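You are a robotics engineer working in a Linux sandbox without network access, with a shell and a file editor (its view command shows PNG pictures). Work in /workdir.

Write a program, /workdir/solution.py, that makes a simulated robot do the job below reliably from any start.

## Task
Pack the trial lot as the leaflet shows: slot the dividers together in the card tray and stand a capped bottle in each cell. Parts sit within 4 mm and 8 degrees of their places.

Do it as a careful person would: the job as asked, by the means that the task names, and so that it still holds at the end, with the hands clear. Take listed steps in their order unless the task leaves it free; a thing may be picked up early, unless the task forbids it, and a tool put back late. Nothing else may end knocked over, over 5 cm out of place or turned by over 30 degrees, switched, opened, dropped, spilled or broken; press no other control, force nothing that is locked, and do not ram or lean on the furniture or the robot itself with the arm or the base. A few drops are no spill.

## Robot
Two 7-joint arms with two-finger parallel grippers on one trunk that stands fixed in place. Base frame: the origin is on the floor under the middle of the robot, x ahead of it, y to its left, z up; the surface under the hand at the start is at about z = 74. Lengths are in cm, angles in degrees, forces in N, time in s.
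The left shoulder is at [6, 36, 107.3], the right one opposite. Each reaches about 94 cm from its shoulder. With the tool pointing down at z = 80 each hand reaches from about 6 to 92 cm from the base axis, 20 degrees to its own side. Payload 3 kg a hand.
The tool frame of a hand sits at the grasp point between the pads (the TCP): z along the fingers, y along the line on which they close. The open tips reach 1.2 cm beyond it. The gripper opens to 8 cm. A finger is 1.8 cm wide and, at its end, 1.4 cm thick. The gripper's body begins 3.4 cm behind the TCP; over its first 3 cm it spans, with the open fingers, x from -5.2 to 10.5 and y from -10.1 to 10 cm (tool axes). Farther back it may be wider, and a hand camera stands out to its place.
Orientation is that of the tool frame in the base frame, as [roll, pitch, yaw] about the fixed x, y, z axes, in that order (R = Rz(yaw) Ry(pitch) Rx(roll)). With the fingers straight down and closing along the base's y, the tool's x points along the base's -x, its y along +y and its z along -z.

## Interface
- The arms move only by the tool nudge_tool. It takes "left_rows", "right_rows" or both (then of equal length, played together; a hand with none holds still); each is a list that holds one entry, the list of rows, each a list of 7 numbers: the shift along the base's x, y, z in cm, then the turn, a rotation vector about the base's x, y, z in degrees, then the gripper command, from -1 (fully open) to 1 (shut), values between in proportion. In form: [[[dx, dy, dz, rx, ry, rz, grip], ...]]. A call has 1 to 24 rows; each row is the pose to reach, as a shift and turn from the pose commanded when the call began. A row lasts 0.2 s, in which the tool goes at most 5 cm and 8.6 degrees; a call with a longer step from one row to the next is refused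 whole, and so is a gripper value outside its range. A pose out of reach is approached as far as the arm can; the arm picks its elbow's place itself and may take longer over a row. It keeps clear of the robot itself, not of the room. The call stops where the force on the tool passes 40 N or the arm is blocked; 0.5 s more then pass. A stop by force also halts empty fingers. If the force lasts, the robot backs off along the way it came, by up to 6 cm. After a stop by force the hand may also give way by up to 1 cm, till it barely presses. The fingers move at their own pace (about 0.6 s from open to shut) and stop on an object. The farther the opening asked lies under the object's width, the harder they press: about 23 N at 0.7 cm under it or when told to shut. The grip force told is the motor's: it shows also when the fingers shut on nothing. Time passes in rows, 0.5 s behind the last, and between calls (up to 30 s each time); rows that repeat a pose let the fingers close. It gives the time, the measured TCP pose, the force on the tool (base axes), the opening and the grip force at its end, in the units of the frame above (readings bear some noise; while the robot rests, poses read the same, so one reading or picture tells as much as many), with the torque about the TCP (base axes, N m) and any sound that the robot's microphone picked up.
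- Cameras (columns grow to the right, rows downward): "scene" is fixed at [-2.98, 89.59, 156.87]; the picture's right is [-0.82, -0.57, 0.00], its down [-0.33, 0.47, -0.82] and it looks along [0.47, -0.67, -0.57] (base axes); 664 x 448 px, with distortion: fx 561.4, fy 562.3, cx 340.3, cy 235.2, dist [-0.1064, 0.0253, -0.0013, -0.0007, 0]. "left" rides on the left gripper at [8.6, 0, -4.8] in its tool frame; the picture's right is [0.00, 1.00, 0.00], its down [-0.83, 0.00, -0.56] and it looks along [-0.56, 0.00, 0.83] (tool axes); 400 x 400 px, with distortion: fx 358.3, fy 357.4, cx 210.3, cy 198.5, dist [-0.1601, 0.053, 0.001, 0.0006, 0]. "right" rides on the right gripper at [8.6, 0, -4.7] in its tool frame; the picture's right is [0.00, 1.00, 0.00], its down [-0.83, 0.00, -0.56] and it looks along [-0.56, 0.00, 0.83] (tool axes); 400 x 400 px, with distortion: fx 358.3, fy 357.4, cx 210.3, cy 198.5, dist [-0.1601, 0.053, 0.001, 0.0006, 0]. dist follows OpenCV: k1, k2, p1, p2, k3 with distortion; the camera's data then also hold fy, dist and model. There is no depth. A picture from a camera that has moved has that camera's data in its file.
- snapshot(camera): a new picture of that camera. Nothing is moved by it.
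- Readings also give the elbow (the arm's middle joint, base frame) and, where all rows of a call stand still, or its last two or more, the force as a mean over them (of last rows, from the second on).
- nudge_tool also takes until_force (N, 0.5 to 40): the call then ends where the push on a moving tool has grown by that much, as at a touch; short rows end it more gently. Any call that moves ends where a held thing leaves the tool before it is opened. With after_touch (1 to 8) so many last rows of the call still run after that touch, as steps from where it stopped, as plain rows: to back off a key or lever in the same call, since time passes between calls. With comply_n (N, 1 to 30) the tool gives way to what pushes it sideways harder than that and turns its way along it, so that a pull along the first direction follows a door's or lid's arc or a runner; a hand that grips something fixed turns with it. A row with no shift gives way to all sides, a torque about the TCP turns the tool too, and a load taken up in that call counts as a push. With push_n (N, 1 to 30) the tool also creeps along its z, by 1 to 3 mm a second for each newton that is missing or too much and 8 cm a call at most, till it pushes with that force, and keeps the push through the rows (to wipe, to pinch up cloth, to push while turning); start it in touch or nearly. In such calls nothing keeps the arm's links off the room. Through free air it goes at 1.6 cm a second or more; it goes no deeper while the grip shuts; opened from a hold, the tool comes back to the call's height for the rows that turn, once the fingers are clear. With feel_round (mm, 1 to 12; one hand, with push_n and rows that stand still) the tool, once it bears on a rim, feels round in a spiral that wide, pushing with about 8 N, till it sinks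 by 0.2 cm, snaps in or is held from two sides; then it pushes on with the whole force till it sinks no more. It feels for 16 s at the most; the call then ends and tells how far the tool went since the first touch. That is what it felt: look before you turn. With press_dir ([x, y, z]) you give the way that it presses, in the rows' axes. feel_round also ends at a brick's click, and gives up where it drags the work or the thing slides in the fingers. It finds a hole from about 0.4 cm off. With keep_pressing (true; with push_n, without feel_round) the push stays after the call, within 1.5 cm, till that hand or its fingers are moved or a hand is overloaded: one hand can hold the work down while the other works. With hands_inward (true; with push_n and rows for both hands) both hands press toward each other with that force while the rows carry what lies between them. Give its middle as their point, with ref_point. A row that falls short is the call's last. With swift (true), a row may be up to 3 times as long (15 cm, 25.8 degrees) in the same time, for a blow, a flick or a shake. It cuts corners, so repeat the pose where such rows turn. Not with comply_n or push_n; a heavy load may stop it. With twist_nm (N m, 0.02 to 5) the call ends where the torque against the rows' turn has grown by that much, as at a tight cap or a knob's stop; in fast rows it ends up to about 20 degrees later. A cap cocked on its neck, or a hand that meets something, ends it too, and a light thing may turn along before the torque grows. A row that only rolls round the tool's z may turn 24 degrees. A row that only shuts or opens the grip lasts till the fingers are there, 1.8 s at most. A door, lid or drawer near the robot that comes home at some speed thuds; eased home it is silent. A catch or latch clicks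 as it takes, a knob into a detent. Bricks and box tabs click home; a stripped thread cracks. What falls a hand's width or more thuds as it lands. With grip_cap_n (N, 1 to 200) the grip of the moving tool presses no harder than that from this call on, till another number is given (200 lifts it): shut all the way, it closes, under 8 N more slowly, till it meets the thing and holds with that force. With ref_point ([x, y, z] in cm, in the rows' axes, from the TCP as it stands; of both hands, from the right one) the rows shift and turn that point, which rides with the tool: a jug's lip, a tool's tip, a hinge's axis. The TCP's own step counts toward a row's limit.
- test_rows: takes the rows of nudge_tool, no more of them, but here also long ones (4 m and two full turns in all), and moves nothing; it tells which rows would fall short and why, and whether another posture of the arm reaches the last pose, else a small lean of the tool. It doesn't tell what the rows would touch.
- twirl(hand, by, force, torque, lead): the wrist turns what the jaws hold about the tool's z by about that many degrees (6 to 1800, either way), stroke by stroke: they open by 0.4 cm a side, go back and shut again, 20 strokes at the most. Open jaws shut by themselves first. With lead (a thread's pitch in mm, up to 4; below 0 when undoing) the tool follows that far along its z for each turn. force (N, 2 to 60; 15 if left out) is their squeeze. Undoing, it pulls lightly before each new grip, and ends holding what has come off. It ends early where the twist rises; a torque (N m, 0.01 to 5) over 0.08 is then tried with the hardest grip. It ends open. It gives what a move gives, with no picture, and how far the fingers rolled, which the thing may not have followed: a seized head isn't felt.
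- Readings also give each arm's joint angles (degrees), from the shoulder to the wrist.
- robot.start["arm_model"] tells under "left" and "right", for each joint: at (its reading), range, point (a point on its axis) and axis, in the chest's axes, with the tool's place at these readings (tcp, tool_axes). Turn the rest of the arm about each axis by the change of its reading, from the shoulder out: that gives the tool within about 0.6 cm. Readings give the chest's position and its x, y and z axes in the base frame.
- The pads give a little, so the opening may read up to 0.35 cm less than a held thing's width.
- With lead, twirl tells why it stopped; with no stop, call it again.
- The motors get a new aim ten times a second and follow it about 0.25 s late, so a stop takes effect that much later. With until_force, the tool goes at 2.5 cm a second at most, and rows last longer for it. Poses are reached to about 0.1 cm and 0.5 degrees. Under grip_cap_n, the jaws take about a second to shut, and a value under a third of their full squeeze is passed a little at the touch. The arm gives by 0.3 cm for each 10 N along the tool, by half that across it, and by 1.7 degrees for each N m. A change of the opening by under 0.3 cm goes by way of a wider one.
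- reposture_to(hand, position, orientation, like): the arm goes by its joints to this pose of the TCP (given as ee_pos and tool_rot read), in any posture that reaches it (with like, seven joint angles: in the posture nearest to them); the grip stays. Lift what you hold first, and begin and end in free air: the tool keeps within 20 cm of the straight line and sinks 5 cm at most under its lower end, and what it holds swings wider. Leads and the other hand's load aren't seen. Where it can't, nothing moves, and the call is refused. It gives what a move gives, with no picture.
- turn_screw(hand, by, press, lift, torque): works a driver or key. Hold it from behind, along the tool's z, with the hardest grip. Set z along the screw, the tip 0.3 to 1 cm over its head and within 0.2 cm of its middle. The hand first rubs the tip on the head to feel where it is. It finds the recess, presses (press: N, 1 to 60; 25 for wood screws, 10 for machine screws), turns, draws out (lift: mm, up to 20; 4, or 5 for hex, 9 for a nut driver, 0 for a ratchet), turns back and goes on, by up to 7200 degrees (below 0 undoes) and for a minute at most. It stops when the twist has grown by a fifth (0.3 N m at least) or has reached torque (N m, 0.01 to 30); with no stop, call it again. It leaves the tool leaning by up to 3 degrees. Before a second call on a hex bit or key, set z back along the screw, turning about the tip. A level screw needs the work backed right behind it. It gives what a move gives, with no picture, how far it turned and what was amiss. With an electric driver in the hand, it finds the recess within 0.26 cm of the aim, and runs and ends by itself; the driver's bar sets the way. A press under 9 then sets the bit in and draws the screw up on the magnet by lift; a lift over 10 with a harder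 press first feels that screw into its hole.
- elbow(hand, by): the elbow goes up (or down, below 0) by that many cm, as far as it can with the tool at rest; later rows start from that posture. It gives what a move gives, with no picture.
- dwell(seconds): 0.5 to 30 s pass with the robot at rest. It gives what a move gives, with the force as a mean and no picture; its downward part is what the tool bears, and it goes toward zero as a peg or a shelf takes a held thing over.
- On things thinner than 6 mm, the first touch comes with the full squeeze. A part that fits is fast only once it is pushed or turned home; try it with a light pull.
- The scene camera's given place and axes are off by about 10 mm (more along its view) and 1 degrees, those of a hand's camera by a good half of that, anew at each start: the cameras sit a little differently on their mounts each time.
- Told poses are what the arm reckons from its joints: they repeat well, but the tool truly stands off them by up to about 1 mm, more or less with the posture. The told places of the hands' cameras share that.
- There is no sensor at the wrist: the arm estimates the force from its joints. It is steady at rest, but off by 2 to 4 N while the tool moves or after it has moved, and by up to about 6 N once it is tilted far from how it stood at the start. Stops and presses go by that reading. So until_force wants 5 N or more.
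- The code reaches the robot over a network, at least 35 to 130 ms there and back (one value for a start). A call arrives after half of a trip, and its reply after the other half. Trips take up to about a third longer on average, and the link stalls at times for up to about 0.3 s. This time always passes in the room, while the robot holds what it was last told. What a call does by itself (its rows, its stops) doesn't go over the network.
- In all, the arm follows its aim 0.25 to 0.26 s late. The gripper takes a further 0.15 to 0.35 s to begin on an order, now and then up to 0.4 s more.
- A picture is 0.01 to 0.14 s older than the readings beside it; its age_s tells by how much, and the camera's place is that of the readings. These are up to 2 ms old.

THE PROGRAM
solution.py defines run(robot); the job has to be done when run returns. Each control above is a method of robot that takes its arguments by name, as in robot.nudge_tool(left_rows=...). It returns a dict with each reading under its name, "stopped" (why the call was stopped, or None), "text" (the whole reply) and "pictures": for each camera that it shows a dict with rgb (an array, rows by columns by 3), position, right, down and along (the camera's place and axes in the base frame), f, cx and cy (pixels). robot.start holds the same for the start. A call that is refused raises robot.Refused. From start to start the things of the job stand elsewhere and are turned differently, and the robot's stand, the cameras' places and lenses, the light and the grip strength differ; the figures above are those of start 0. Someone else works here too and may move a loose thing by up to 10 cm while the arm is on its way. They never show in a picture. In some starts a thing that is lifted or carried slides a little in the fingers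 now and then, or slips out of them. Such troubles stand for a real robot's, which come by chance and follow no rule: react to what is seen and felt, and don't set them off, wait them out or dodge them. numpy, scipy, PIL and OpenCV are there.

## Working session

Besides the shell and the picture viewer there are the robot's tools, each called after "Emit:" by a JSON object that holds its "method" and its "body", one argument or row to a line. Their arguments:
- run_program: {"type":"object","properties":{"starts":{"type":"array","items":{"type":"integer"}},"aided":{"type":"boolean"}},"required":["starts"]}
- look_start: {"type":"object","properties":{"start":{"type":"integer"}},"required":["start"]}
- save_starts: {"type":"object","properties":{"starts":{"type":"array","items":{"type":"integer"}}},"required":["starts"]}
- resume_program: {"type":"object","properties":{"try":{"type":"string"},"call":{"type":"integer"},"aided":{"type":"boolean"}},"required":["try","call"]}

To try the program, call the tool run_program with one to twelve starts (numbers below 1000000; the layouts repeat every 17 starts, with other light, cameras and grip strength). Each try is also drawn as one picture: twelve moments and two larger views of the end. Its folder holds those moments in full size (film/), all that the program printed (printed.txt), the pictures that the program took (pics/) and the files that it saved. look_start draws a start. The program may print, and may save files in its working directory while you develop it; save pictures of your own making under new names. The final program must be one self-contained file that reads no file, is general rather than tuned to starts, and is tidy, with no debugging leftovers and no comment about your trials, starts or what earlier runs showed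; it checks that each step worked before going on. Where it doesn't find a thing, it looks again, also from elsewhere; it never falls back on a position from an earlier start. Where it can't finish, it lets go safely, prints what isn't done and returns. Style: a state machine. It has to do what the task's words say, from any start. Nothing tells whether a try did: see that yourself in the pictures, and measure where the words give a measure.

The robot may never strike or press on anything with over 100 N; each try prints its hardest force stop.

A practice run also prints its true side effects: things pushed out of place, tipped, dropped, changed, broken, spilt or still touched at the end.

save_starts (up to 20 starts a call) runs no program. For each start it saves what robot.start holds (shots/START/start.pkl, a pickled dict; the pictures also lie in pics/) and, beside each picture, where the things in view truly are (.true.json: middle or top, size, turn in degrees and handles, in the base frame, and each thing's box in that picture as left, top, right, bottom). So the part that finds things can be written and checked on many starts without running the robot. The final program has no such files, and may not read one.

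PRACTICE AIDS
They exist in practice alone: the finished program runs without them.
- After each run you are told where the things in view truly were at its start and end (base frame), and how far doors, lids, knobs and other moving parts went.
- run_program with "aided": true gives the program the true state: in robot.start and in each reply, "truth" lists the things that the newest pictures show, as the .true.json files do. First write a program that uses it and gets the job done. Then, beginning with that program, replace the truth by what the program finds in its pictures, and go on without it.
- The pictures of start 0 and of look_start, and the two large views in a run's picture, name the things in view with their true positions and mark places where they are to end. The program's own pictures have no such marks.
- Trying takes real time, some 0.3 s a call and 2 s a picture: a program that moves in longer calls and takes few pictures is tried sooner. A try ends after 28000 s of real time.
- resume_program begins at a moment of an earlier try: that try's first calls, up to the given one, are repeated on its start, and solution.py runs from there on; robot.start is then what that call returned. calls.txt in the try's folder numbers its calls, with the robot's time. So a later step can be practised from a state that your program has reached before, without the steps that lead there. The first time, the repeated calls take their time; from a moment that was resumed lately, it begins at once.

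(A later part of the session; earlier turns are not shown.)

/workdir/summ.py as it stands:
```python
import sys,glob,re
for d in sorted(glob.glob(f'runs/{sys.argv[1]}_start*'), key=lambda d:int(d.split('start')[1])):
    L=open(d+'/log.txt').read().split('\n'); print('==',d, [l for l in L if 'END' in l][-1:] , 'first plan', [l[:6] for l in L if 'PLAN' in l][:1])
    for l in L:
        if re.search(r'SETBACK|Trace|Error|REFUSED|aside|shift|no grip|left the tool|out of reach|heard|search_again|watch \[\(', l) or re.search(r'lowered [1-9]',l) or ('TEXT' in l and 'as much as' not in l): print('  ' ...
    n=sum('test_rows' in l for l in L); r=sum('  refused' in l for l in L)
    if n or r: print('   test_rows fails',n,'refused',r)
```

Emit:
{"method": "run_program", "body": {
  "starts": [1,2,3,4,9,10,12,13],
  "aided": true
}}

```text
start 1: the program ran to its end; ended at 989 s after 579 calls; force stops 0; side effects: none; picture: runs/011_start1/film.png
truly, at the start (base frame, cm): card tray middle [62.9, 11.4, 77.4], turned -90.0 degrees; short divider middle [50.8, 37.6, 77.7], turned -80.0 degrees; short divider middle [54.4, 38.3, 77.7], turned -80.0 degrees; short divider middle [57.9, 38.9, 77.7], turned -80.0 degrees; long divider middle [61.5, 39.5, 77.7], turned -80.0 degrees; long divider middle [65.0, 40.1, 77.7], turned -80.0 degrees; capped bottle middle [48.5, 18.2, 78.5], turned -148.0 degrees; capped bottle middle [61.7, -12.3, 78.4], turned -23.0 degrees; capped bottle middle [51.3, -35.1, 78.4], turned 139.0 degrees; capped bottle middle [47.5, -3.9, 78.4], turned 158.0 degrees; capped bottle middle [85.7, -23.8, 78.4], turned -116.0 degrees; capped bottle middle [65.2, -25.8, 78.4], turned -66.0 degrees; capped bottle middle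 [68.4, -37.4, 78.4], turned -100.0 degrees; capped bottle middle [53.2, -15.5, 78.4], turned -84.0 degrees; capped bottle middle [73.1, -23.3, 78.4], turned 35.0 degrees; capped bottle middle [80.5, 4.7, 78.4], turned -84.0 degrees
truly, at the end (base frame, cm): card tray middle [63.4, 11.4, 77.4], turned -90.0 degrees; short divider middle [63.5, 6.2, 77.5], turned 1.0 degrees; short divider middle [63.5, 11.4, 77.5], turned 0.0 degrees; short divider middle [63.5, 16.7, 77.5], turned 0.0 degrees; long divider middle [60.8, 11.4, 77.5], turned -90.0 degrees; long divider middle [66.1, 11.5, 77.5], turned -90.0 degrees; capped bottle middle [63.5, 19.2, 79.0], turned -148.0 degrees; capped bottle middle [68.7, 14.0, 79.0], turned -23.0 degrees; capped bottle middle [58.3, 14.1, 79.0], turned 162.0 degrees; capped bottle middle [68.7, 19.2, 79.0], turned -179.0 degrees; capped bottle middle [58.3, 3.6, 79.0], turned -52.0 degrees; capped bottle middle [63.6, 3.7, 79.0], turned -66.0 degrees; capped bottle middle [63.5, 8.9, 79.0], turned -77.0 degrees; capped bottle middle [58.3, 19.3, 79.0], turned -82.0 degrees; capped bottle middle [63.5, 14.3, 79.0], turned 35.0 degrees; capped bottle middle [58.3, 8.7, 79.0], turned -80.0 degrees
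The five dividers and twelve bottles are in the tray.

start 2: the program ran to its end; ended at 2047 s after 1335 calls; force stops 0; side effects: none; picture: runs/011_start2/film.png
truly, at the start (base frame, cm): card tray middle [80.8, 5.2, 77.4], turned -89.0 degrees; short divider middle [63.8, 30.9, 77.7], turned -82.0 degrees; short divider middle [67.3, 31.4, 77.7], turned -82.0 degrees; short divider middle [70.9, 31.9, 77.7], turned -82.0 degrees; long divider middle [74.5, 32.4, 77.7], turned -82.0 degrees; long divider middle [78.0, 32.9, 77.7], turned -82.0 degrees; capped bottle middle [86.4, -15.4, 78.4], turned 55.0 degrees; capped bottle middle [54.1, -39.1, 78.4], turned 151.0 degrees; capped bottle middle [74.7, -30.5, 78.4], turned -26.0 degrees; capped bottle middle [52.4, -11.1, 78.4], turned 164.0 degrees; capped bottle middle [83.4, -38.4, 78.4], turned 142.0 degrees; capped bottle middle [65.0, -48.4, 78.4], turned -88.0 degrees; capped bottle middle [63.9, -7.1, 78.6], turned -103.0 degrees; capped bottle middle [73.3, -22.8, 78.4], turned 75.0 degrees; capped bottle middle [67.4, -39.8, 78.4], turned 146.0 degrees; capped bottle middle [64.2, 5.3, 78.6], turned -20.0 degrees
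truly, at the end (base frame, cm): card tray middle [80.8, 5.2, 77.4], turned -89.0 degrees; short divider middle [63.8, 30.9, 77.7], turned -82.0 degrees; short divider middle [67.3, 31.4, 77.7], turned -82.0 degrees; short divider middle [70.9, 31.9, 77.7], turned -82.0 degrees; long divider middle [74.5, 32.4, 77.7], turned -82.0 degrees; long divider middle [78.0, 32.9, 77.7], turned -82.0 degrees; capped bottle middle [60.9, 5.5, 78.6], turned 78.0 degrees; capped bottle middle [54.1, -39.1, 78.4], turned 151.0 degrees; capped bottle middle [74.7, -30.5, 78.4], turned -26.0 degrees; capped bottle middle [52.4, -11.1, 78.4], turned 164.0 degrees; capped bottle middle [83.4, -38.4, 78.4], turned 142.0 degrees; capped bottle middle [65.0, -48.4, 78.4], turned -88.0 degrees; capped bottle middle [66.3, -3.5, 76.6], turned -120.0 degrees; capped bottle middle [73.3, -22.8, 78.4], turned 75.0 degrees; capped bottle middle [67.4, -39.8, 78.4], turned 146.0 degrees; capped bottle middle [65.7, -14.8, 78.6], turned -85.0 degrees
Not done, as too many tries were needed. Still to be packed: long, long, short, short, short, bottle, bottle, bottle, bottle, bottle, bottle, bottle, bottle, bottle, bottle, bottle, bottle.

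start 3: the program ran to its end; ended at 791 s after 482 calls; force stops 0; side effects: none; picture: runs/011_start3/film.png
truly, at the start (base frame, cm): card tray middle [78.4, 2.6, 77.4], turned -178.0 degrees; short divider middle [69.6, 23.5, 77.7], turned -88.0 degrees; short divider middle [73.2, 23.6, 77.7], turned -88.0 degrees; short divider middle [76.8, 23.7, 77.7], turned -88.0 degrees; long divider middle [80.4, 23.9, 77.7], turned -88.0 degrees; long divider middle [84.0, 24.0, 77.7], turned -88.0 degrees; capped bottle middle [56.9, 7.5, 78.6], turned 17.0 degrees; capped bottle middle [52.8, -55.9, 78.4], turned 167.0 degrees; capped bottle middle [60.9, -21.7, 78.6], turned -155.0 degrees; capped bottle middle [69.2, -39.1, 78.4], turned -139.0 degrees; capped bottle middle [90.3, -47.6, 78.4], turned -75.0 degrees; capped bottle middle [55.9, -29.4, 78.4], turned 152.0 degrees; capped bottle middle [74.0, -12.5, 78.6], turned 179.0 degrees; capped bottle middle [59.4, -9.6, 78.6], turned -162.0 degrees; capped bottle middle [73.9, -23.2, 78.5], turned 10.0 degrees; capped bottle middle [80.7, -31.9, 78.4], turned -83.0 degrees
truly, at the end (base frame, cm): card tray middle [75.3, 3.9, 77.4], turned -177.0 degrees; short divider middle [70.2, 3.7, 77.5], turned -87.0 degrees; short divider middle [75.4, 3.9, 77.5], turned -87.0 degrees; short divider middle [80.6, 4.2, 77.5], turned -86.0 degrees; long divider middle [75.3, 6.5, 77.5], turned 3.0 degrees; long divider middle [75.5, 1.3, 77.5], turned 3.0 degrees; capped bottle middle [77.8, 9.3, 79.0], turned 18.0 degrees; capped bottle middle [67.3, 8.8, 79.0], turned -147.0 degrees; capped bottle middle [83.0, 9.4, 79.0], turned -132.0 degrees; capped bottle middle [67.8, -1.6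, 79.0], turned -117.0 degrees; capped bottle middle [83.5, -0.8, 79.0], turned -30.0 degrees; capped bottle middle [83.3, 4.2, 79.0], turned 172.0 degrees; capped bottle middle [72.5, 9.1, 79.0], turned 180.0 degrees; capped bottle middle [78.1, 4.1, 79.0], turned -161.0 degrees; capped bottle middle [73.1, -1.4, 79.0], turned 11.0 degrees; capped bottle middle [78.4, -1.2, 79.0], turned -60.0 degrees
The five dividers and twelve bottles are in the tray.

start 4: the program ran to its end; ended at 919 s after 628 calls; force stops 0; side effects: none; picture: runs/011_start4/film.png
truly, at the start (base frame, cm): card tray middle [51.7, 0.5, 77.4], turned -120.0 degrees; short divider middle [34.2, 28.3, 77.7], turned -83.0 degrees; short divider middle [37.8, 28.8, 77.7], turned -83.0 degrees; short divider middle [41.3, 29.2, 77.7], turned -83.0 degrees; long divider middle [44.9, 29.7, 77.7], turned -83.0 degrees; long divider middle [48.5, 30.1, 77.7], turned -83.0 degrees; capped bottle middle [43.9, -25.2, 78.4], turned -134.0 degrees; capped bottle middle [33.8, -35.2, 78.4], turned -71.0 degrees; capped bottle middle [32.0, -12.5, 78.4], turned 161.0 degrees; capped bottle middle [62.4, -32.1, 78.4], turned 61.0 degrees; capped bottle middle [34.2, -25.9, 78.4], turned -169.0 degrees; capped bottle middle [53.8, -18.4, 78.6], turned 9.0 degrees; capped bottle middle [63.9, -47.3, 78.4], turned 134.0 degrees; capped bottle middle [54.9, -40.0, 78.4], turned -111.0 degrees; capped bottle middle [35.2, -44.0, 78.4], turned -55.0 degrees; capped bottle middle [81.3, -32.8, 78.4], turned -161.0 degrees
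truly, at the end (base frame, cm): card tray middle [52.1, 0.9, 77.4], turned -121.0 degrees; short divider middle [49.5, -3.5, 77.5], turned 149.0 degrees; short divider middle [52.2, 1.0, 77.5], turned -31.0 degrees; short divider middle [54.8, 5.5, 77.5], turned -30.0 degrees; long divider middle [49.9, 2.4, 77.5], turned -121.0 degrees; long divider middle [54.4, -0.4, 77.5], turned -121.0 degrees; capped bottle middle [43.6, -3.1, 79.0], turned -134.0 degrees; capped bottle middle [49.1, 6.0, 79.0], turned -156.0 degrees; capped bottle middle [46.4, 1.5, 79.0], turned -71.0 degrees; capped bottle middle [51.6, 10.5, 79.0], turned -154.0 degrees; capped bottle middle [58.1, 0.6, 79.0], turned 60.0 degrees; capped bottle middle [50.8, -1.3, 79.0], turned -170.0 degrees; capped bottle middle [52.7, -8.5, 79.0], turned -14.0 degrees; capped bottle middle [60.7, 5.1, 79.0], turned 134.0 degrees; capped bottle middle [55.4, -3.9, 79.0], turned -111.0 degrees; capped bottle middle [53.6, 3.3, 79.0], turned -32.0 degrees
The five dividers and twelve bottles are in the tray.

start 9: the program ran to its end; ended at 999 s after 658 calls; force stops 0; side effects: none; picture: runs/011_start9/film.png
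truly, at the start (base frame, cm): card tray middle [57.1, 11.6, 77.4], turned 89.0 degrees; short divider middle [58.4, 43.9, 77.7], turned -94.0 degrees; short divider middle [62.0, 43.6, 77.7], turned -94.0 degrees; short divider middle [65.6, 43.4, 77.7], turned -94.0 degrees; long divider middle [69.2, 43.2, 77.7], turned -94.0 degrees; long divider middle [72.8, 42.9, 77.7], turned -94.0 degrees; capped bottle middle [42.1, -9.1, 78.4], turned 128.0 degrees; capped bottle middle [43.4, 10.2, 78.5], turned 12.0 degrees; capped bottle middle [50.8, -34.8, 78.4], turned -1.0 degrees; capped bottle middle [81.1, -26.6, 78.4], turned 155.0 degrees; capped bottle middle [71.5, -21.1, 78.4], turned 26.0 degrees; capped bottle middle [42.3, -17.2, 78.4], turned -165.0 degrees; capped bottle middle [75.6, 19.0, 78.4], turned -162.0 degrees; capped bottle middle [51.0, -16.8, 78.4], turned 35.0 degrees; capped bottle middle [67.3, -33.7, 78.4], turned 85.0 degrees; capped bottle middle [78.6, -7.9, 78.4], turned -46.0 degrees
truly, at the end (base frame, cm): card tray middle [57.1, 7.5, 77.4], turned 94.0 degrees; short divider middle [59.1, 43.9, 77.7], turned -94.0 degrees; short divider middle [62.7, 43.7, 77.7], turned -93.0 degrees; short divider middle [66.3, 43.5, 77.7], turned -94.0 degrees; long divider middle [55.1, 2.6, 81.2], turned -88.0 degrees; long divider middle [59.8, 7.6, 77.5], turned -86.0 degrees; capped bottle middle [42.1, -9.1, 78.4], turned 128.0 degrees; capped bottle middle [43.4, 10.2, 78.5], turned 12.0 degrees; capped bottle middle [50.8, -34.8, 78.4], turned -1.0 degrees; capped bottle middle [81.1, -26.6, 78.4], turned 155.0 degrees; capped bottle middle [71.5, -21.1, 78.4], turned 26.0 degrees; capped bottle middle [42.3, -17.2, 78.4],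 turned -165.0 degrees; capped bottle middle [75.6, 19.0, 78.4], turned -162.0 degrees; capped bottle middle [51.0, -16.8, 78.4], turned 35.0 degrees; capped bottle middle [67.3, -33.7, 78.4], turned 85.0 degrees; capped bottle middle [78.6, -7.9, 78.4], turned -46.0 degrees
Not done, as no part for the next seat was found within reach. Still to be packed: long, short, short, short, bottle, bottle, bottle, bottle, bottle, bottle, bottle, bottle, bottle, bottle, bottle, bottle.

start 10: the program ran to its end; ended at 774 s after 514 calls; force stops 0; side effects: none; picture: runs/011_start10/film.png
truly, at the start (base frame, cm): card tray middle [63.0, 6.4, 77.4], turned 93.0 degrees; short divider middle [47.5, 30.8, 77.7], turned -63.0 degrees; short divider middle [50.7, 32.4, 77.7], turned -63.0 degrees; short divider middle [53.9, 34.1, 77.7], turned -63.0 degrees; long divider middle [57.1, 35.7, 77.7], turned -63.0 degrees; long divider middle [60.4, 37.3, 77.7], turned -63.0 degrees; capped bottle middle [40.1, 14.3, 78.4], turned -120.0 degrees; capped bottle middle [55.0, -23.8, 78.4], turned 132.0 degrees; capped bottle middle [45.6, -23.2, 78.4], turned 32.0 degrees; capped bottle middle [77.1, -4.1, 78.4], turned -77.0 degrees; capped bottle middle [65.1, -19.2, 78.4], turned -22.0 degrees; capped bottle middle [48.7, -0.2, 78.6], turned -76.0 degrees; capped bottle middle [54.7, -13.1, 78.5], turned 91.0 degrees; capped bottle middle [89.0, -18.4, 78.4], turned 101.0 degrees; capped bottle middle [64.1, -29.9, 78.4], turned 94.0 degrees; capped bottle middle [44.9, -13.2, 78.4], turned 68.0 degrees
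truly, at the end (base frame, cm): card tray middle [63.4, 6.4, 77.4], turned 94.0 degrees; short divider middle [63.7, 1.3, 77.5], turned 4.0 degrees; short divider middle [63.4, 6.5, 77.5], turned 4.0 degrees; short divider middle [63.0, 11.7, 77.5], turned 3.0 degrees; long divider middle [60.7, 6.3, 77.5], turned -86.0 degrees; long divider middle [66.0, 6.7, 77.5], turned -86.0 degrees; capped bottle middle [63.0, 14.1, 79.0], turned -120.0 degrees; capped bottle middle [63.3, 9.1, 79.0], turned 132.0 degrees; capped bottle middle [58.1, 8.9, 79.0], turned 32.0 degrees; capped bottle middle [68.5, 9.5, 79.0], turned -54.0 degrees; capped bottle middle [68.8, 4.3, 79.0], turned -22.0 degrees; capped bottle middle [68.1, 14.6, 79.0], turned -75.0 degrees; capped bottle middle [58.2, 3.5, 79.0], turned 91.0 degrees; capped bottle middle [89.0, -18.4, 78.4], turned 101.0 degrees; capped bottle middle [64.0, -1.3, 79.0], turned 116.0 degrees; capped bottle middle [57.6, 13.9, 79.0], turned 69.0 degrees
Not done, as no part for the next seat was found within reach. Still to be packed: bottle.

start 12: the program ran to its end; ended at 656 s after 404 calls; force stops 0; side effects: none; picture: runs/011_start12/film.png
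truly, at the start (base frame, cm): card tray middle [60.2, 6.9, 77.4], turned -177.0 degrees; short divider middle [57.5, 32.8, 77.7], turned -74.0 degrees; short divider middle [61.0, 33.8, 77.7], turned -74.0 degrees; short divider middle [64.5, 34.8, 77.7], turned -74.0 degrees; long divider middle [67.9, 35.7, 77.7], turned -74.0 degrees; long divider middle [71.4, 36.7, 77.7], turned -74.0 degrees; capped bottle middle [49.1, -15.7, 78.4], turned 103.0 degrees; capped bottle middle [53.5, -41.4, 78.4], turned -160.0 degrees; capped bottle middle [42.7, -45.7, 78.4], turned 47.0 degrees; capped bottle middle [58.2, -15.9, 78.4], turned -14.0 degrees; capped bottle middle [67.6, -23.7, 78.4], turned -5.0 degrees; capped bottle middle [51.4, -27.6, 78.4], turned 20.0 degrees; capped bottle middle [86.1, -18.5, 78.4], turned -116.0 degrees; capped bottle middle [61.9, -38.3, 78.4], turned 15.0 degrees; capped bottle middle [40.1, -23.0, 78.4], turned -34.0 degrees; capped bottle middle [76.3, -27.5, 78.4], turned -32.0 degrees
truly, at the end (base frame, cm): card tray middle [60.4, 6.8, 77.4], turned -176.0 degrees; short divider middle [55.2, 6.5, 77.5], turned -86.0 degrees; short divider middle [60.4, 6.8, 77.5], turned -86.0 degrees; short divider middle [65.6, 7.1, 77.5], turned -86.0 degrees; long divider middle [60.3, 9.5, 77.5], turned 4.0 degrees; long divider middle [60.6, 4.2, 77.5], turned 4.0 degrees; capped bottle middle [52.8, 1.2, 79.0], turned 104.0 degrees; capped bottle middle [57.9, 6.8, 79.0], turned -137.0 degrees; capped bottle middle [52.7, 6.3, 79.0], turned 92.0 degrees; capped bottle middle [58.0, 1.6, 79.0], turned -15.0 degrees; capped bottle middle [63.1, 7.1, 79.0], turned -5.0 degrees; capped bottle middle [57.4, 12.0, 79.0], turned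 20.0 degrees; capped bottle middle [67.9, 12.6, 79.0], turned -94.0 degrees; capped bottle middle [63.5, 1.9, 79.0], turned 37.0 degrees; capped bottle middle [52.4, 11.7, 79.0], turned -33.0 degrees; capped bottle middle [68.6, 2.2, 79.0], turned -9.0 degrees
The five dividers and twelve bottles are in the tray.

start 13: the program ran to its end; ended at 679 s after 428 calls; force stops 0; side effects: none; picture: runs/011_start13/film.png
truly, at the start (base frame, cm): card tray middle [45.0, -3.3, 77.4], turned -7.0 degrees; short divider middle [41.9, 26.0, 77.7], turned -70.0 degrees; short divider middle [45.3, 27.2, 77.7], turned -70.0 degrees; short divider middle [48.7, 28.5, 77.7], turned -70.0 degrees; long divider middle [52.1, 29.7, 77.7], turned -70.0 degrees; long divider middle [55.4, 31.0, 77.7], turned -70.0 degrees; capped bottle middle [52.6, -17.5, 78.6], turned 150.0 degrees; capped bottle middle [43.5, -17.7, 78.6], turned -90.0 degrees; capped bottle middle [54.7, -33.4, 78.4], turned -147.0 degrees; capped bottle middle [70.4, -29.2, 78.4], turned 133.0 degrees; capped bottle middle [54.1, -45.3, 78.4], turned 159.0 degrees; capped bottle middle [33.2, -25.4, 78.4], turned -1.0 degrees; capped bottle middle [68.3, -5.3, 78.4], turned 68.0 degrees; capped bottle middle [66.9, -46.0, 78.4], turned -8.0 degrees; capped bottle middle [36.7, -34.5, 78.4], turned -15.0 degrees; capped bottle middle [65.8, 3.7, 78.4], turned -12.0 degrees
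truly, at the end (base frame, cm): card tray middle [45.1, -3.3, 77.4], turned -6.0 degrees; short divider middle [39.8, -2.7, 77.5], turned -96.0 degrees; short divider middle [45.1, -3.3, 77.5], turned -96.0 degrees; short divider middle [50.3, -3.9, 77.5], turned -95.0 degrees; long divider middle [45.4, -0.7, 77.5], turned -6.0 degrees; long divider middle [44.8, -5.9, 77.5], turned -6.0 degrees; capped bottle middle [43.2, 2.3, 79.0], turned 150.0 degrees; capped bottle middle [37.2, -2.3, 79.0], turned -90.0 degrees; capped bottle middle [42.6, -3.0, 79.0], turned -148.0 degrees; capped bottle middle [47.8, -3.5, 79.0], turned 133.0 degrees; capped bottle middle [42.0, -8.1, 79.0], turned -178.0 degrees; capped bottle middle [37.9, 2.7, 79.0], turned 22.0 degrees; capped bottle middle [52.9, -4.3, 79.0], turned 68.0 degrees; capped bottle middle [47.4, -8.7, 79.0], turned 11.0 degrees; capped bottle middle [52.3, -9.5, 79.0], turned 7.0 degrees; capped bottle middle [53.5, 1.0, 79.0], turned -36.0 degrees
The five dividers and twelve bottles are in the tray.
```

```bash
cd /workdir; python3 summ.py 011 | cut -c1-190 | awk '/^==/{n=0} {n++; if(n<22) print}'
```

```text
== runs/011_start1 [' 988.7 END real 763 cpu 43 setbacks 5 trouble None'] first plan [' 125.0']
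    337.7     TEXT right [ 85.6 -23.7  93.5  22.7  -8.    0. ] [-1.7, -1.3, 0.2] 3.0 ['stopped in row 10 (right hand): the held thing left the tool; the commanded pose is now the measured on
    337.7 SETBACK find_lost parts keep slipping from the fingers
    352.5   watch [([91.7, -28.9, 76.3], 90, -40, '<err [ 0.01  0.09 -0.09] tilt 90>')] loose 11 packed 1
    474.4     TEXT left [ 80.4   4.8  93.5 -44.9  -7.8  -0.1] [-0.4, -0.5, -1.0] 3.0 ['stopped in row 10 (left hand): the held thing left the tool; the commanded pose is now the measured one
    474.4 SETBACK find_lost parts keep slipping from the fingers
    489.3   watch [([91.7, -28.9, 76.3], 90, -40, '<err [ 0.11 -7.61  0.01] tilt 90>')] loose 7 packed 4
    497.9   watch [([91.7, -28.9, 76.3], 90, -40, '<err [ 0.11 -7.61  0.01] tilt 90>')] loose 7 packed 4
    681.8 PLAN 15 right bottle aside-lay [ 0.5  0.  -3.1] [89.3, -26.9, 76.8, 140.3, 35.1, 0.0] [55.3, -13.5, 76.8, 180.0, 35.0, 0.0]
    693.2   no grip 5.78 [-1.09  0.86  2.22 -0.06 -0.14 -0.11]
    694.3 SETBACK find_moved a part cannot be gripped
    712.2   watch [([91.6, -29.6, 76.3], 90, -39, '<err [-0.07  0.1  -0.01] tilt 90>'), ([91.4, -19.6, 76.3], 90, -156, '<err [-0.03  0.14 -0.1 ] tilt 90>')] loose 2 packed 10
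    712.2 PLAN 15 right bottle aside-stand [0.4 0.  3.8] [87.9, -21.1, 76.7, 24.3, -17.7, -12.0] [58.8, -13.6, 82.2, -22.5, 72.0, 0.0]
    748.8     TEXT right [ 62.9 -15.4  85.7 -22.6  72.    0.2] [-1.7, -0.8, 0.5] 5.14 ['right hand out of reach, approached as far as the arm can: row 4 (row 4: the arm is stretched; short b
    748.8 Traceback (most recent call last):
    748.8 SETBACK back_off the arm keeps being blocked
    761.8   watch [([91.6, -29.6, 76.3], 90, -39, '<err [-0.07  0.1  -0.01] tilt 90>')] loose 2 packed 10
    794.0 PLAN 16 right bottle aside-lay [-0.6  0.  -3. ] [89.2, -27.8, 76.9, -39.6, -19.5, 12.0] [55.4, -13.5, 76.9, 0.0, -20.0, 0.0]
    825.0 PLAN 16 right bottle aside-stand [0.  0.  3.7] [62.2, -13.5, 76.4, 0.0, 35.0, 0.0] [58.4, -13.5, 82.1, 45.0, -55.0, 0.0]
    848.1     TEXT right [ 58.2 -13.7  89.9  45.3 -54.1   0.1] [-0.2, -0.8, 0.7] 3.95 ['right hand out of reach, approached as far as the arm can: row 2 (row 2: joint 6 at its end (1 is at t
    848.1 Traceback (most recent call last):
== runs/011_start2 ['2047.4 END real 1604 cpu 89 setbacks 9 trouble too many tries were needed'] first plan [' 119.5']
    119.5 PLAN 0 left bottle aside-stand [0.  0.  3.7] [64.2, 5.4, 82.3, -43.7, 0.1, 0.2] [65.8, 5.3, 82.1, -45.0, -0.0, 0.0]
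    152.0 PLAN 0 left bottle aside-stand [0.  0.  3.7] [65.9, 5.2, 82.1, -43.7, -0.0, 0.0] [65.8, 5.3, 82.1, -45.0, -0.0, 0.0]
    176.7 PLAN 0 left bottle aside-stand [0.  0.  3.7] [65.8, 5.2, 82.1, -43.7, -0.0, 0.0] [65.8, 5.3, 82.1, -45.0, -0.0, 0.0]
    201.2 PLAN 0 left bottle aside-stand [0.  0.  3.7] [65.8, 5.2, 82.1, -43.7, -0.0, 0.0] [65.8, 5.3, 82.1, -45.0, -0.0, 0.0]
    225.9 PLAN 0 left bottle aside-stand [0.  0.  3.7] [65.8, 5.2, 82.1, -43.7, -0.0, 0.0] [65.8, 5.3, 82.1, -45.0, -0.0, 0.0]
    250.5 PLAN 0 left bottle aside-stand [0.  0.  3.7] [65.8, 5.3, 82.1, -43.7, -0.0, 0.0] [65.8, 5.3, 82.1, -45.0, -0.0, 0.0]
    275.0 PLAN 0 left bottle aside-stand [0.  0.  3.7] [65.8, 5.3, 82.1, -43.7, -0.0, 0.0] [65.8, 5.3, 82.1, -45.0, -0.0, 0.0]
    299.3 PLAN 0 left bottle aside-stand [0.  0.  3.7] [65.7, 5.3, 82.1, -43.7, -0.0, 0.0] [65.8, 5.3, 82.1, -45.0, -0.0, 0.0]
    323.6 PLAN 0 left bottle aside-stand [0.  0.  3.7] [65.8, 5.3, 82.1, -43.7, -0.0, 0.0] [65.8, 5.3, 82.1, -45.0, -0.0, 0.0]
    347.9 PLAN 0 left bottle aside-stand [0.  0.  3.7] [65.8, 5.2, 82.1, -43.7, -0.0, 0.0] [65.8, 5.3, 82.1, -45.0, -0.0, 0.0]
    372.7 PLAN 0 left bottle aside-stand [0.  0.  3.7] [65.8, 5.2, 82.1, -43.7, -0.0, 0.0] [65.8, 5.3, 82.1, -45.0, -0.0, 0.0]
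    397.1 PLAN 0 left bottle aside-stand [0.  0.  3.7] [65.8, 5.2, 82.1, -43.7, -0.0, 0.0] [65.8, 5.3, 82.1, -45.0, -0.0, 0.0]
    421.7 PLAN 0 left bottle aside-stand [0.  0.  3.7] [65.8, 5.3, 82.1, -43.7, -0.0, 0.0] [65.8, 5.3, 82.1, -45.0, -0.0, 0.0]
    446.4 PLAN 0 left bottle aside-stand [0.  0.  3.7] [65.8, 5.2, 82.1, -43.7, -0.0, 0.0] [65.8, 5.3, 82.1, -45.0, -0.0, 0.0]
    470.7 PLAN 0 left bottle aside-stand [0.  0.  3.7] [65.8, 5.2, 82.1, -43.7, -0.0, 0.0] [65.8, 5.3, 82.1, -45.0, -0.0, 0.0]
    494.9 PLAN 0 left bottle aside-stand [0.  0.  3.7] [65.8, 5.3, 82.1, -43.7, -0.0, 0.0] [65.8, 5.3, 82.1, -45.0, -0.0, 0.0]
    519.2 PLAN 0 left bottle aside-stand [0.  0.  3.7] [65.9, 5.3, 82.1, -43.7, -0.0, 0.0] [65.8, 5.3, 82.1, -45.0, -0.0, 0.0]
    543.5 PLAN 0 left bottle aside-stand [0.  0.  3.7] [65.9, 5.2, 82.1, -43.7, -0.0, 0.0] [65.8, 5.3, 82.1, -45.0, -0.0, 0.0]
    555.0     TEXT left [ 65.7   5.4  91.2 -43.7  -1.8  -0.1] [-1.1, -1.0, 0.9] 3.01 ['stopped in row 8 (left hand): the held thing left the tool; the commanded pose is now the measured one'
    555.0 SETBACK find_lost parts keep slipping from the fingers
== runs/011_start3 [' 791.1 END real 629 cpu 47 setbacks 1 trouble None'] first plan [' 222.3']
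    175.2 shift [-3.6  1.3 -0. ] [ 67.7   2.2  79.6 -88.3   8.    0. ]
    387.4     TEXT left [ 55.9 -29.5  90.2 -65.2 -12.1  -0. ] [0.4, 1.3, 0.0] 3.02 ['stopped in row 7 (left hand): the held thing left the tool; the commanded pose is now the measured one']
    387.4 SETBACK find_lost parts keep slipping from the fingers
== runs/011_start4 [' 918.6 END real 738 cpu 37 setbacks 3 trouble None'] first plan [' 176.6']
    665.0     TEXT left [ 33.8 -34.3  93.7 -75.3   0.3   0.4] [0.2, 2.7, 0.1] 6.24 ['left hand out of reach, approached as far as the arm can: row 1 (row 1: the arm would meet the other arm;
    665.0 Traceback (most recent call last):
    665.0 SETBACK back_off the arm keeps being blocked
    708.4 STATE search_again
    776.3     TEXT right [ 40.7 -55.1  93.5  -8.5  -0.1   0.2] [-0.1, 0.9, -1.2] 3.02 ['heard: thud']
    776.3 SETBACK find_lost parts keep slipping from the fingers
    777.1     TEXT right [ 40.7 -55.1  93.5  -8.5  -0.1   0.2] [-0.3, 0.2, -1.5] 3.02 ['stopped in row 1 (right hand): the held thing left the tool; the commanded pose is now the measured on
    777.1 Traceback (most recent call last):
    777.1 SETBACK back_off the arm keeps being blocked
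    786.3 STATE search_again
    824.2   watch [([39.3, -49.7, 76.3], 89, 104, '<err [-13.37 -41.17  -2.68] tilt 0>')] loose 1 packed 11
    836.1   watch [([39.3, -49.7, 76.3], 89, 104, '<err [-13.37 -41.17  -2.68] tilt 0>')] loose 1 packed 11
    843.3 PLAN 16 right bottle aside-stand [-0.3  0.   3.9] [38.4, -45.8, 76.7, 104.5, 34.2, 12.0] [42.1, -24.2, 82.3, 90.0, -55.0, 0.0]
   test_rows fails 44 refused 44
== runs/011_start9 [' 998.6 END real 866 cpu 30 setbacks 6 trouble no part for the next seat was found within reach'] first plan [' 119.2']
    182.7   lowered 4.06 [0.09 0.   3.91 0.22 0.1  0.  ]
    195.7   lowered 2.99 [ 0.09  0.01  2.84 -0.18  0.1  -0.  ]
    208.9   lowered 2.99 [ 0.03 -0.03  2.84 -0.   -0.1   0.  ]
    222.1   lowered 3.04 [ 0.11 -0.05  2.88 -0.14  0.2  -0.3 ]
    235.3   lowered 3.01 [ 0.09 -0.03  2.86 -0.09 -0.2  -0.1 ]
    248.5   lowered 3.02 [ 0.14 -0.04  2.86 -0.13  0.1  -0.2 ]
    251.1 SETBACK put_back a part does not go into its place
    261.8   lowered 1.95 [ 0.04  0.01  1.8  -0.13  0.1   0.2 ]
    300.4   lowered 2.79 [0.07 0.02 2.64 0.15 0.1  0.1 ]
    313.7   lowered 2.87 [ 0.14 -0.03  2.71  0.02  0.    0.1 ]
    327.0   lowered 2.79 [ 0.1   0.    2.63 -0.07  0.    0.2 ]
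    340.3   lowered 2.83 [ 0.09  0.04  2.67  0.2  -0.1  -0.  ]
    353.7   lowered 2.82 [ 0.1  -0.02  2.66  0.1  -0.1  -0.  ]
    367.2   lowered 2.81 [ 0.09 -0.07  2.65  0.18 -0.1   0.2 ]
    369.8 SETBACK put_back a part does not go into its place
    380.5   lowered 1.9 [ 0.05  0.01  1.75 -0.17  0.7  -0.1 ]
    418.9   lowered 2.57 [ 0.09  0.    2.41  0.25  0.2  -0.1 ]
    432.2   lowered 2.62 [ 0.08 -0.03  2.47 -0.05  0.2   0.2 ]
    445.7   lowered 2.56 [ 0.08  0.02  2.41 -0.09  0.1   0.2 ]
    459.0   lowered 2.63 [ 0.15 -0.03  2.47  0.26  0.    0.2 ]
== runs/011_start10 [' 774.0 END real 588 cpu 27 setbacks 0 trouble no part for the next seat was found within reach'] first plan [' 124.7']
    617.9 STATE search_again
    670.5 STATE search_again
    719.7 STATE search_again
    769.3 STATE search_again
== runs/011_start12 [' 655.5 END real 519 cpu 22 setbacks 0 trouble None'] first plan [' 123.2']
== runs/011_start13 [' 678.7 END real 536 cpu 27 setbacks 1 trouble None'] first plan [' 123.0']
    291.7 SETBACK find_moved a part is not where it was seen
```

```bash
cd /workdir && awk '$1>=119 && $1<=265' runs/011_start9/log.txt | grep -v "pic \|STATE" | cut -c1-230 | head -60
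```

```text
 119.2 stand 0.97 0.98 [65.62 43.45 80.62] -93.6
 119.2   watch [] loose 12 packed 0
 119.2 leaflet 589 [[83.9, -17.3, 74.0], [95.3, 27.3, 101.0]] bottles 12
 119.2 PLAN 0 left long seat [ 0.   0.  -0.9] [72.8, 43.0, 79.7, -93.6, -0.0, 0.0] [59.8, 11.6, 79.4, -90.7, -0.0, 0.0]
 130.6   sight [0.96, 0.96] False [ 0.03 -0.01  0.  ] 0.0 <err [0.04 0.08 0.02] 0.4>
 132.2   sight [0.91, 0.9] False [0.01 0.   0.  ] 0.0 <err [0.05 0.08 0.02] 0.4>
 136.4   gripped 0.28 [ 0.02  0.03 -0.   -0.27 -0.3   0.2 ]
 143.2 fit_tray 0.95 201 [0.01 0.02] -0.04 <err [ 0.06  0.01 -0.  ] 0.2>
 145.1   entry [-0.03 -0.04  8.06  0.05  0.1  -0.  ] <err [0.06 0.03 0.01] 0.3>
 150.2     TEXT left [ 59.8  11.6  79.5 -90.8  -0.2   0. ] [-0.2, 1.2, 0.1] 0.28 ["stopped in row 23 (left hand): the force on the tool changed by as much as was asked; the commanded pose now lies on the row's line, as far "]
 150.2   lowered 0.23 [ 0.03  0.01  0.07 -0.05 -0.2   0.  ]
 155.8 fit_tray 0.99 379 [ 0.02 -0.05] 0.09 <err [ 0.11  0.03 -0.  ] 0.3>
 155.8   sitting [0.99, 0.99, 0.37] 187 [-0.01 -0.02  0.03] 0.1 -0.1 <true [0.07 0.05 0.05] tilt 0>
 155.8 PLAN 1 left long seat [ 0.   0.  -0.4] [69.2, 43.2, 80.2, -93.6, -0.0, 0.0] [54.6, 11.7, 79.9, -90.7, -0.0, 0.0]
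 160.5   sight [0.97, 0.97] False [ 0.07 -0.    0.  ] 0.0 <err [0.09 0.02 0.02] 0.2>
 162.4   sight [0.92, 0.92] False [ 0.   -0.04  0.  ] 0.0 <err [ 0.09 -0.02  0.02] 0.2>
 166.6   gripped 0.28 [ 0.03 -0.06 -0.02 -0.33  0.3  -0.2 ]
 173.1 fit_tray 0.97 263 [-0.02 -0.03] -0.07 <err [ 0.14  0.   -0.  ] 0.3>
 174.7   entry [ 0.06 -0.03  7.99  0.42  0.2   0.2 ] <err [-0.02  0.02  0.04] -0.3>
 177.2     TEXT left [ 54.7  11.6  85.2 -90.5   0.1   0.1] [-2.0, 1.6, 0.0] 0.28 ["stopped in row 9 (left hand): the force on the tool changed by as much as was asked; the commanded pose now lies on the row's line, as far a"]
 178.8     TEXT left [ 54.6  11.7  84.1 -90.5  -0.4   0.2] [-1.4, 1.5, -0.9] 0.28 ["stopped in row 5 (left hand): the force on the tool changed by as much as was asked; the commanded pose now lies on the row's line, as far a"]
 180.0     TEXT left [ 54.7  11.6  84.  -90.5  -0.4   0. ] [-1.4, 0.9, 0.2] 0.28 ["stopped in row 3 (left hand): the force on the tool changed by as much as was asked; the commanded pose now lies on the row's line, as far a"]
 181.3     TEXT left [ 54.7  11.6  83.9 -90.6   0.1   0. ] [-0.1, 1.2, 1.8] 0.28 ["stopped in row 4 (left hand): the force on the tool changed by as much as was asked; the commanded pose now lies on the row's line, as far a"]
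 182.7     TEXT left [ 54.7  11.6  83.8 -90.5   0.1   0. ] [-1.5, 3.3, 1.4] 0.28 ["stopped in row 4 (left hand): the force on the tool changed by as much as was asked; the commanded pose now lies on the row's line, as far a"]
 182.7   lowered 4.06 [0.09 0.   3.91 0.22 0.1  0.  ]
 186.6 fit_tray 0.97 268 [-0.29  0.03] -0.1 <err [ 0.11  0.02 -0.  ] 0.2>
 188.2   entry [-0.02 -0.02  7.94  0.22 -0.1  -0.1 ] <err [ 0.06  0.33 -0.01] 0.4>
 191.9     TEXT left [ 54.6  11.4  82.8 -91.   -0.3   0.3] [-0.6, 2.9, 0.3] 0.28 ["stopped in row 16 (left hand): the force on the tool changed by as much as was asked; the commanded pose now lies on the row's line, as far "]
 192.9     TEXT left [ 54.6  11.4  82.8 -91.   -0.1   0.1] [-1.4, 2.3, 0.6] 0.28 ["stopped in row 2 (left hand): the force on the tool changed by as much as was asked; the commanded pose now lies on the row's line, as far a"]
 194.3     TEXT left [ 54.7  11.3  82.8 -91.    0.1  -0. ] [-2.1, 2.4, 2.9] 0.28 ["stopped in row 4 (left hand): the force on the tool changed by as much as was asked; the commanded pose now lies on the row's line, as far a"]
 195.7     TEXT left [ 54.7  11.3  82.8 -91.    0.1  -0. ] [-2.2, 2.6, 2.4] 0.28 ["stopped in row 4 (left hand): the force on the tool changed by as much as was asked; the commanded pose now lies on the row's line, as far a"]
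 195.7   lowered 2.99 [ 0.09  0.01  2.84 -0.18  0.1  -0.  ]
 199.8 fit_tray 0.99 274 [-0.26 -0.05] -0.18 <err [ 0.06 -0.04 -0.  ] 0.0>
 201.4   entry [-0.02  0.03  8.1  -0.   -0.2   0.2 ] <err [ 0.02  0.73 -0.15] 0.0>
 205.1     TEXT left [ 54.6  11.2  82.8 -91.   -0.2   0.2] [-0.6, 1.2, 1.7] 0.28 ["stopped in row 16 (left hand): the force on the tool changed by as much as was asked; the commanded pose now lies on the row's line, as far "]
 206.2     TEXT left [ 54.6  11.2  82.8 -91.   -0.2   0.1] [-1.5, 2.0, 0.5] 0.28 ["stopped in row 2 (left hand): the force on the tool changed by as much as was asked; the commanded pose now lies on the row's line, as far a"]
 207.6     TEXT left [ 54.7  11.2  82.8 -91.   -0.1   0. ] [-2.2, 3.1, 1.4] 0.28 ["stopped in row 4 (left hand): the force on the tool changed by as much as was asked; the commanded pose now lies on the row's line, as far a"]
 208.9     TEXT left [ 54.7  11.2  82.8 -91.   -0.1   0. ] [-1.2, 2.1, 2.1] 0.28 ["stopped in row 4 (left hand): the force on the tool changed by as much as was asked; the commanded pose now lies on the row's line, as far a"]
 208.9   lowered 2.99 [ 0.03 -0.03  2.84 -0.   -0.1   0.  ]
 213.0 fit_tray 0.95 258 [-0.01 -0.01] -0.06 <err [ 0.07 -0.05 -0.  ] -0.1>
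 214.7   entry [-0.    0.04  8.02  0.05  0.    0.  ] <err [ 0.03  0.74 -0.13] 0.0>
 218.3     TEXT left [ 54.7  10.9  82.8 -91.1  -0.3   0.1] [-0.8, 1.0, 0.4] 0.28 ["stopped in row 15 (left hand): the force on the tool changed by as much as was asked; the commanded pose now lies on the row's line, as far "]
 219.3     TEXT left [ 54.7  10.8  82.8 -91.2  -0.2   0. ] [-1.0, 1.9, 0.6] 0.28 ["stopped in row 2 (left hand): the force on the tool changed by as much as was asked; the commanded pose now lies on the row's line, as far a"]
 220.7     TEXT left [ 54.7  10.8  82.8 -91.2   0.1  -0.2] [-1.8, 2.5, 2.1] 0.28 ["stopped in row 4 (left hand): the force on the tool changed by as much as was asked; the commanded pose now lies on the row's line, as far a"]
 222.1     TEXT left [ 54.7  10.8  82.8 -91.2   0.2  -0.3] [-1.3, 3.1, 2.1] 0.28 ["stopped in row 4 (left hand): the force on the tool changed by as much as was asked; the commanded pose now lies on the row's line, as far a"]
 222.1   lowered 3.04 [ 0.11 -0.05  2.88 -0.14  0.2  -0.3 ]
 226.2 fit_tray 0.98 267 [-0.08 -0.03] 0.05 <err [ 0.1  -0.03 -0.  ] -0.0>
 227.8   entry [-0.06  0.06  8.    0.41 -0.1  -0.1 ] <err [ 0.05  0.67 -0.15] 0.4>
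 231.4     TEXT left [ 54.5  10.8  82.8 -91.2  -0.1  -0.1] [-0.2, 2.1, 0.5] 0.28 ["stopped in row 15 (left hand): the force on the tool changed by as much as was asked; the commanded pose now lies on the row's line, as far "]
 232.5     TEXT left [ 54.4  11.   82.8 -91.1  -0.1  -0.1] [-1.4, 1.0, 0.9] 0.28 ["stopped in row 3 (left hand): the force on the tool changed by as much as was asked; the commanded pose now lies on the row's line, as far a"]
 233.9     TEXT left [ 54.5  10.9  82.8 -91.1  -0.1  -0.1] [-2.4, 1.5, 2.7] 0.28 ["stopped in row 4 (left hand): the force on the tool changed by as much as was asked; the commanded pose now lies on the row's line, as far a"]
 235.3     TEXT left [ 54.5  10.9  82.8 -91.1  -0.2  -0.1] [-2.2, 3.5, 3.9] 0.28 ["stopped in row 4 (left hand): the force on the tool changed by as much as was asked; the commanded pose now lies on the row's line, as far a"]
 235.3   lowered 3.01 [ 0.09 -0.03  2.86 -0.09 -0.2  -0.1 ]
 239.5 fit_tray 0.97 269 [ 0.11 -0.01] -0.06 <err [ 0.11 -0.02 -0.  ] -0.1>
 241.1   entry [ 0.05 -0.06  7.98 -0.14 -0.1  -0.  ] <err [ 0.08  0.66 -0.17] -0.2>
 244.7     TEXT left [ 54.9  11.   82.8 -91.2  -0.1  -0. ] [-1.1, 2.1, 0.8] 0.28 ["stopped in row 15 (left hand): the force on the tool changed by as much as was asked; the commanded pose now lies on the row's line, as far "]
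 245.8     TEXT left [ 54.9  11.   82.8 -91.2  -0.1  -0. ] [-0.9, 1.8, 1.6] 0.28 ["stopped in row 3 (left hand): the force on the tool changed by as much as was asked; the commanded pose now lies on the row's line, as far a"]
 247.2     TEXT left [ 55.   11.   82.8 -91.2  -0.2  -0. ] [-3.1, 2.2, 2.6] 0.28 ["stopped in row 4 (left hand): the force on the tool changed by as much as was asked; the commanded pose now lies on the row's line, as far a"]
 248.5     TEXT left [ 55.1  11.   82.8 -91.2   0.1  -0.2] [-1.1, 2.5, 2.1] 0.28 ["stopped in row 4 (left hand): the force on the tool changed by as much as was asked; the commanded pose now lies on the row's line, as far a"]
 248.5   lowered 3.02 [ 0.14 -0.04  2.86 -0.13  0.1  -0.2 ]
```

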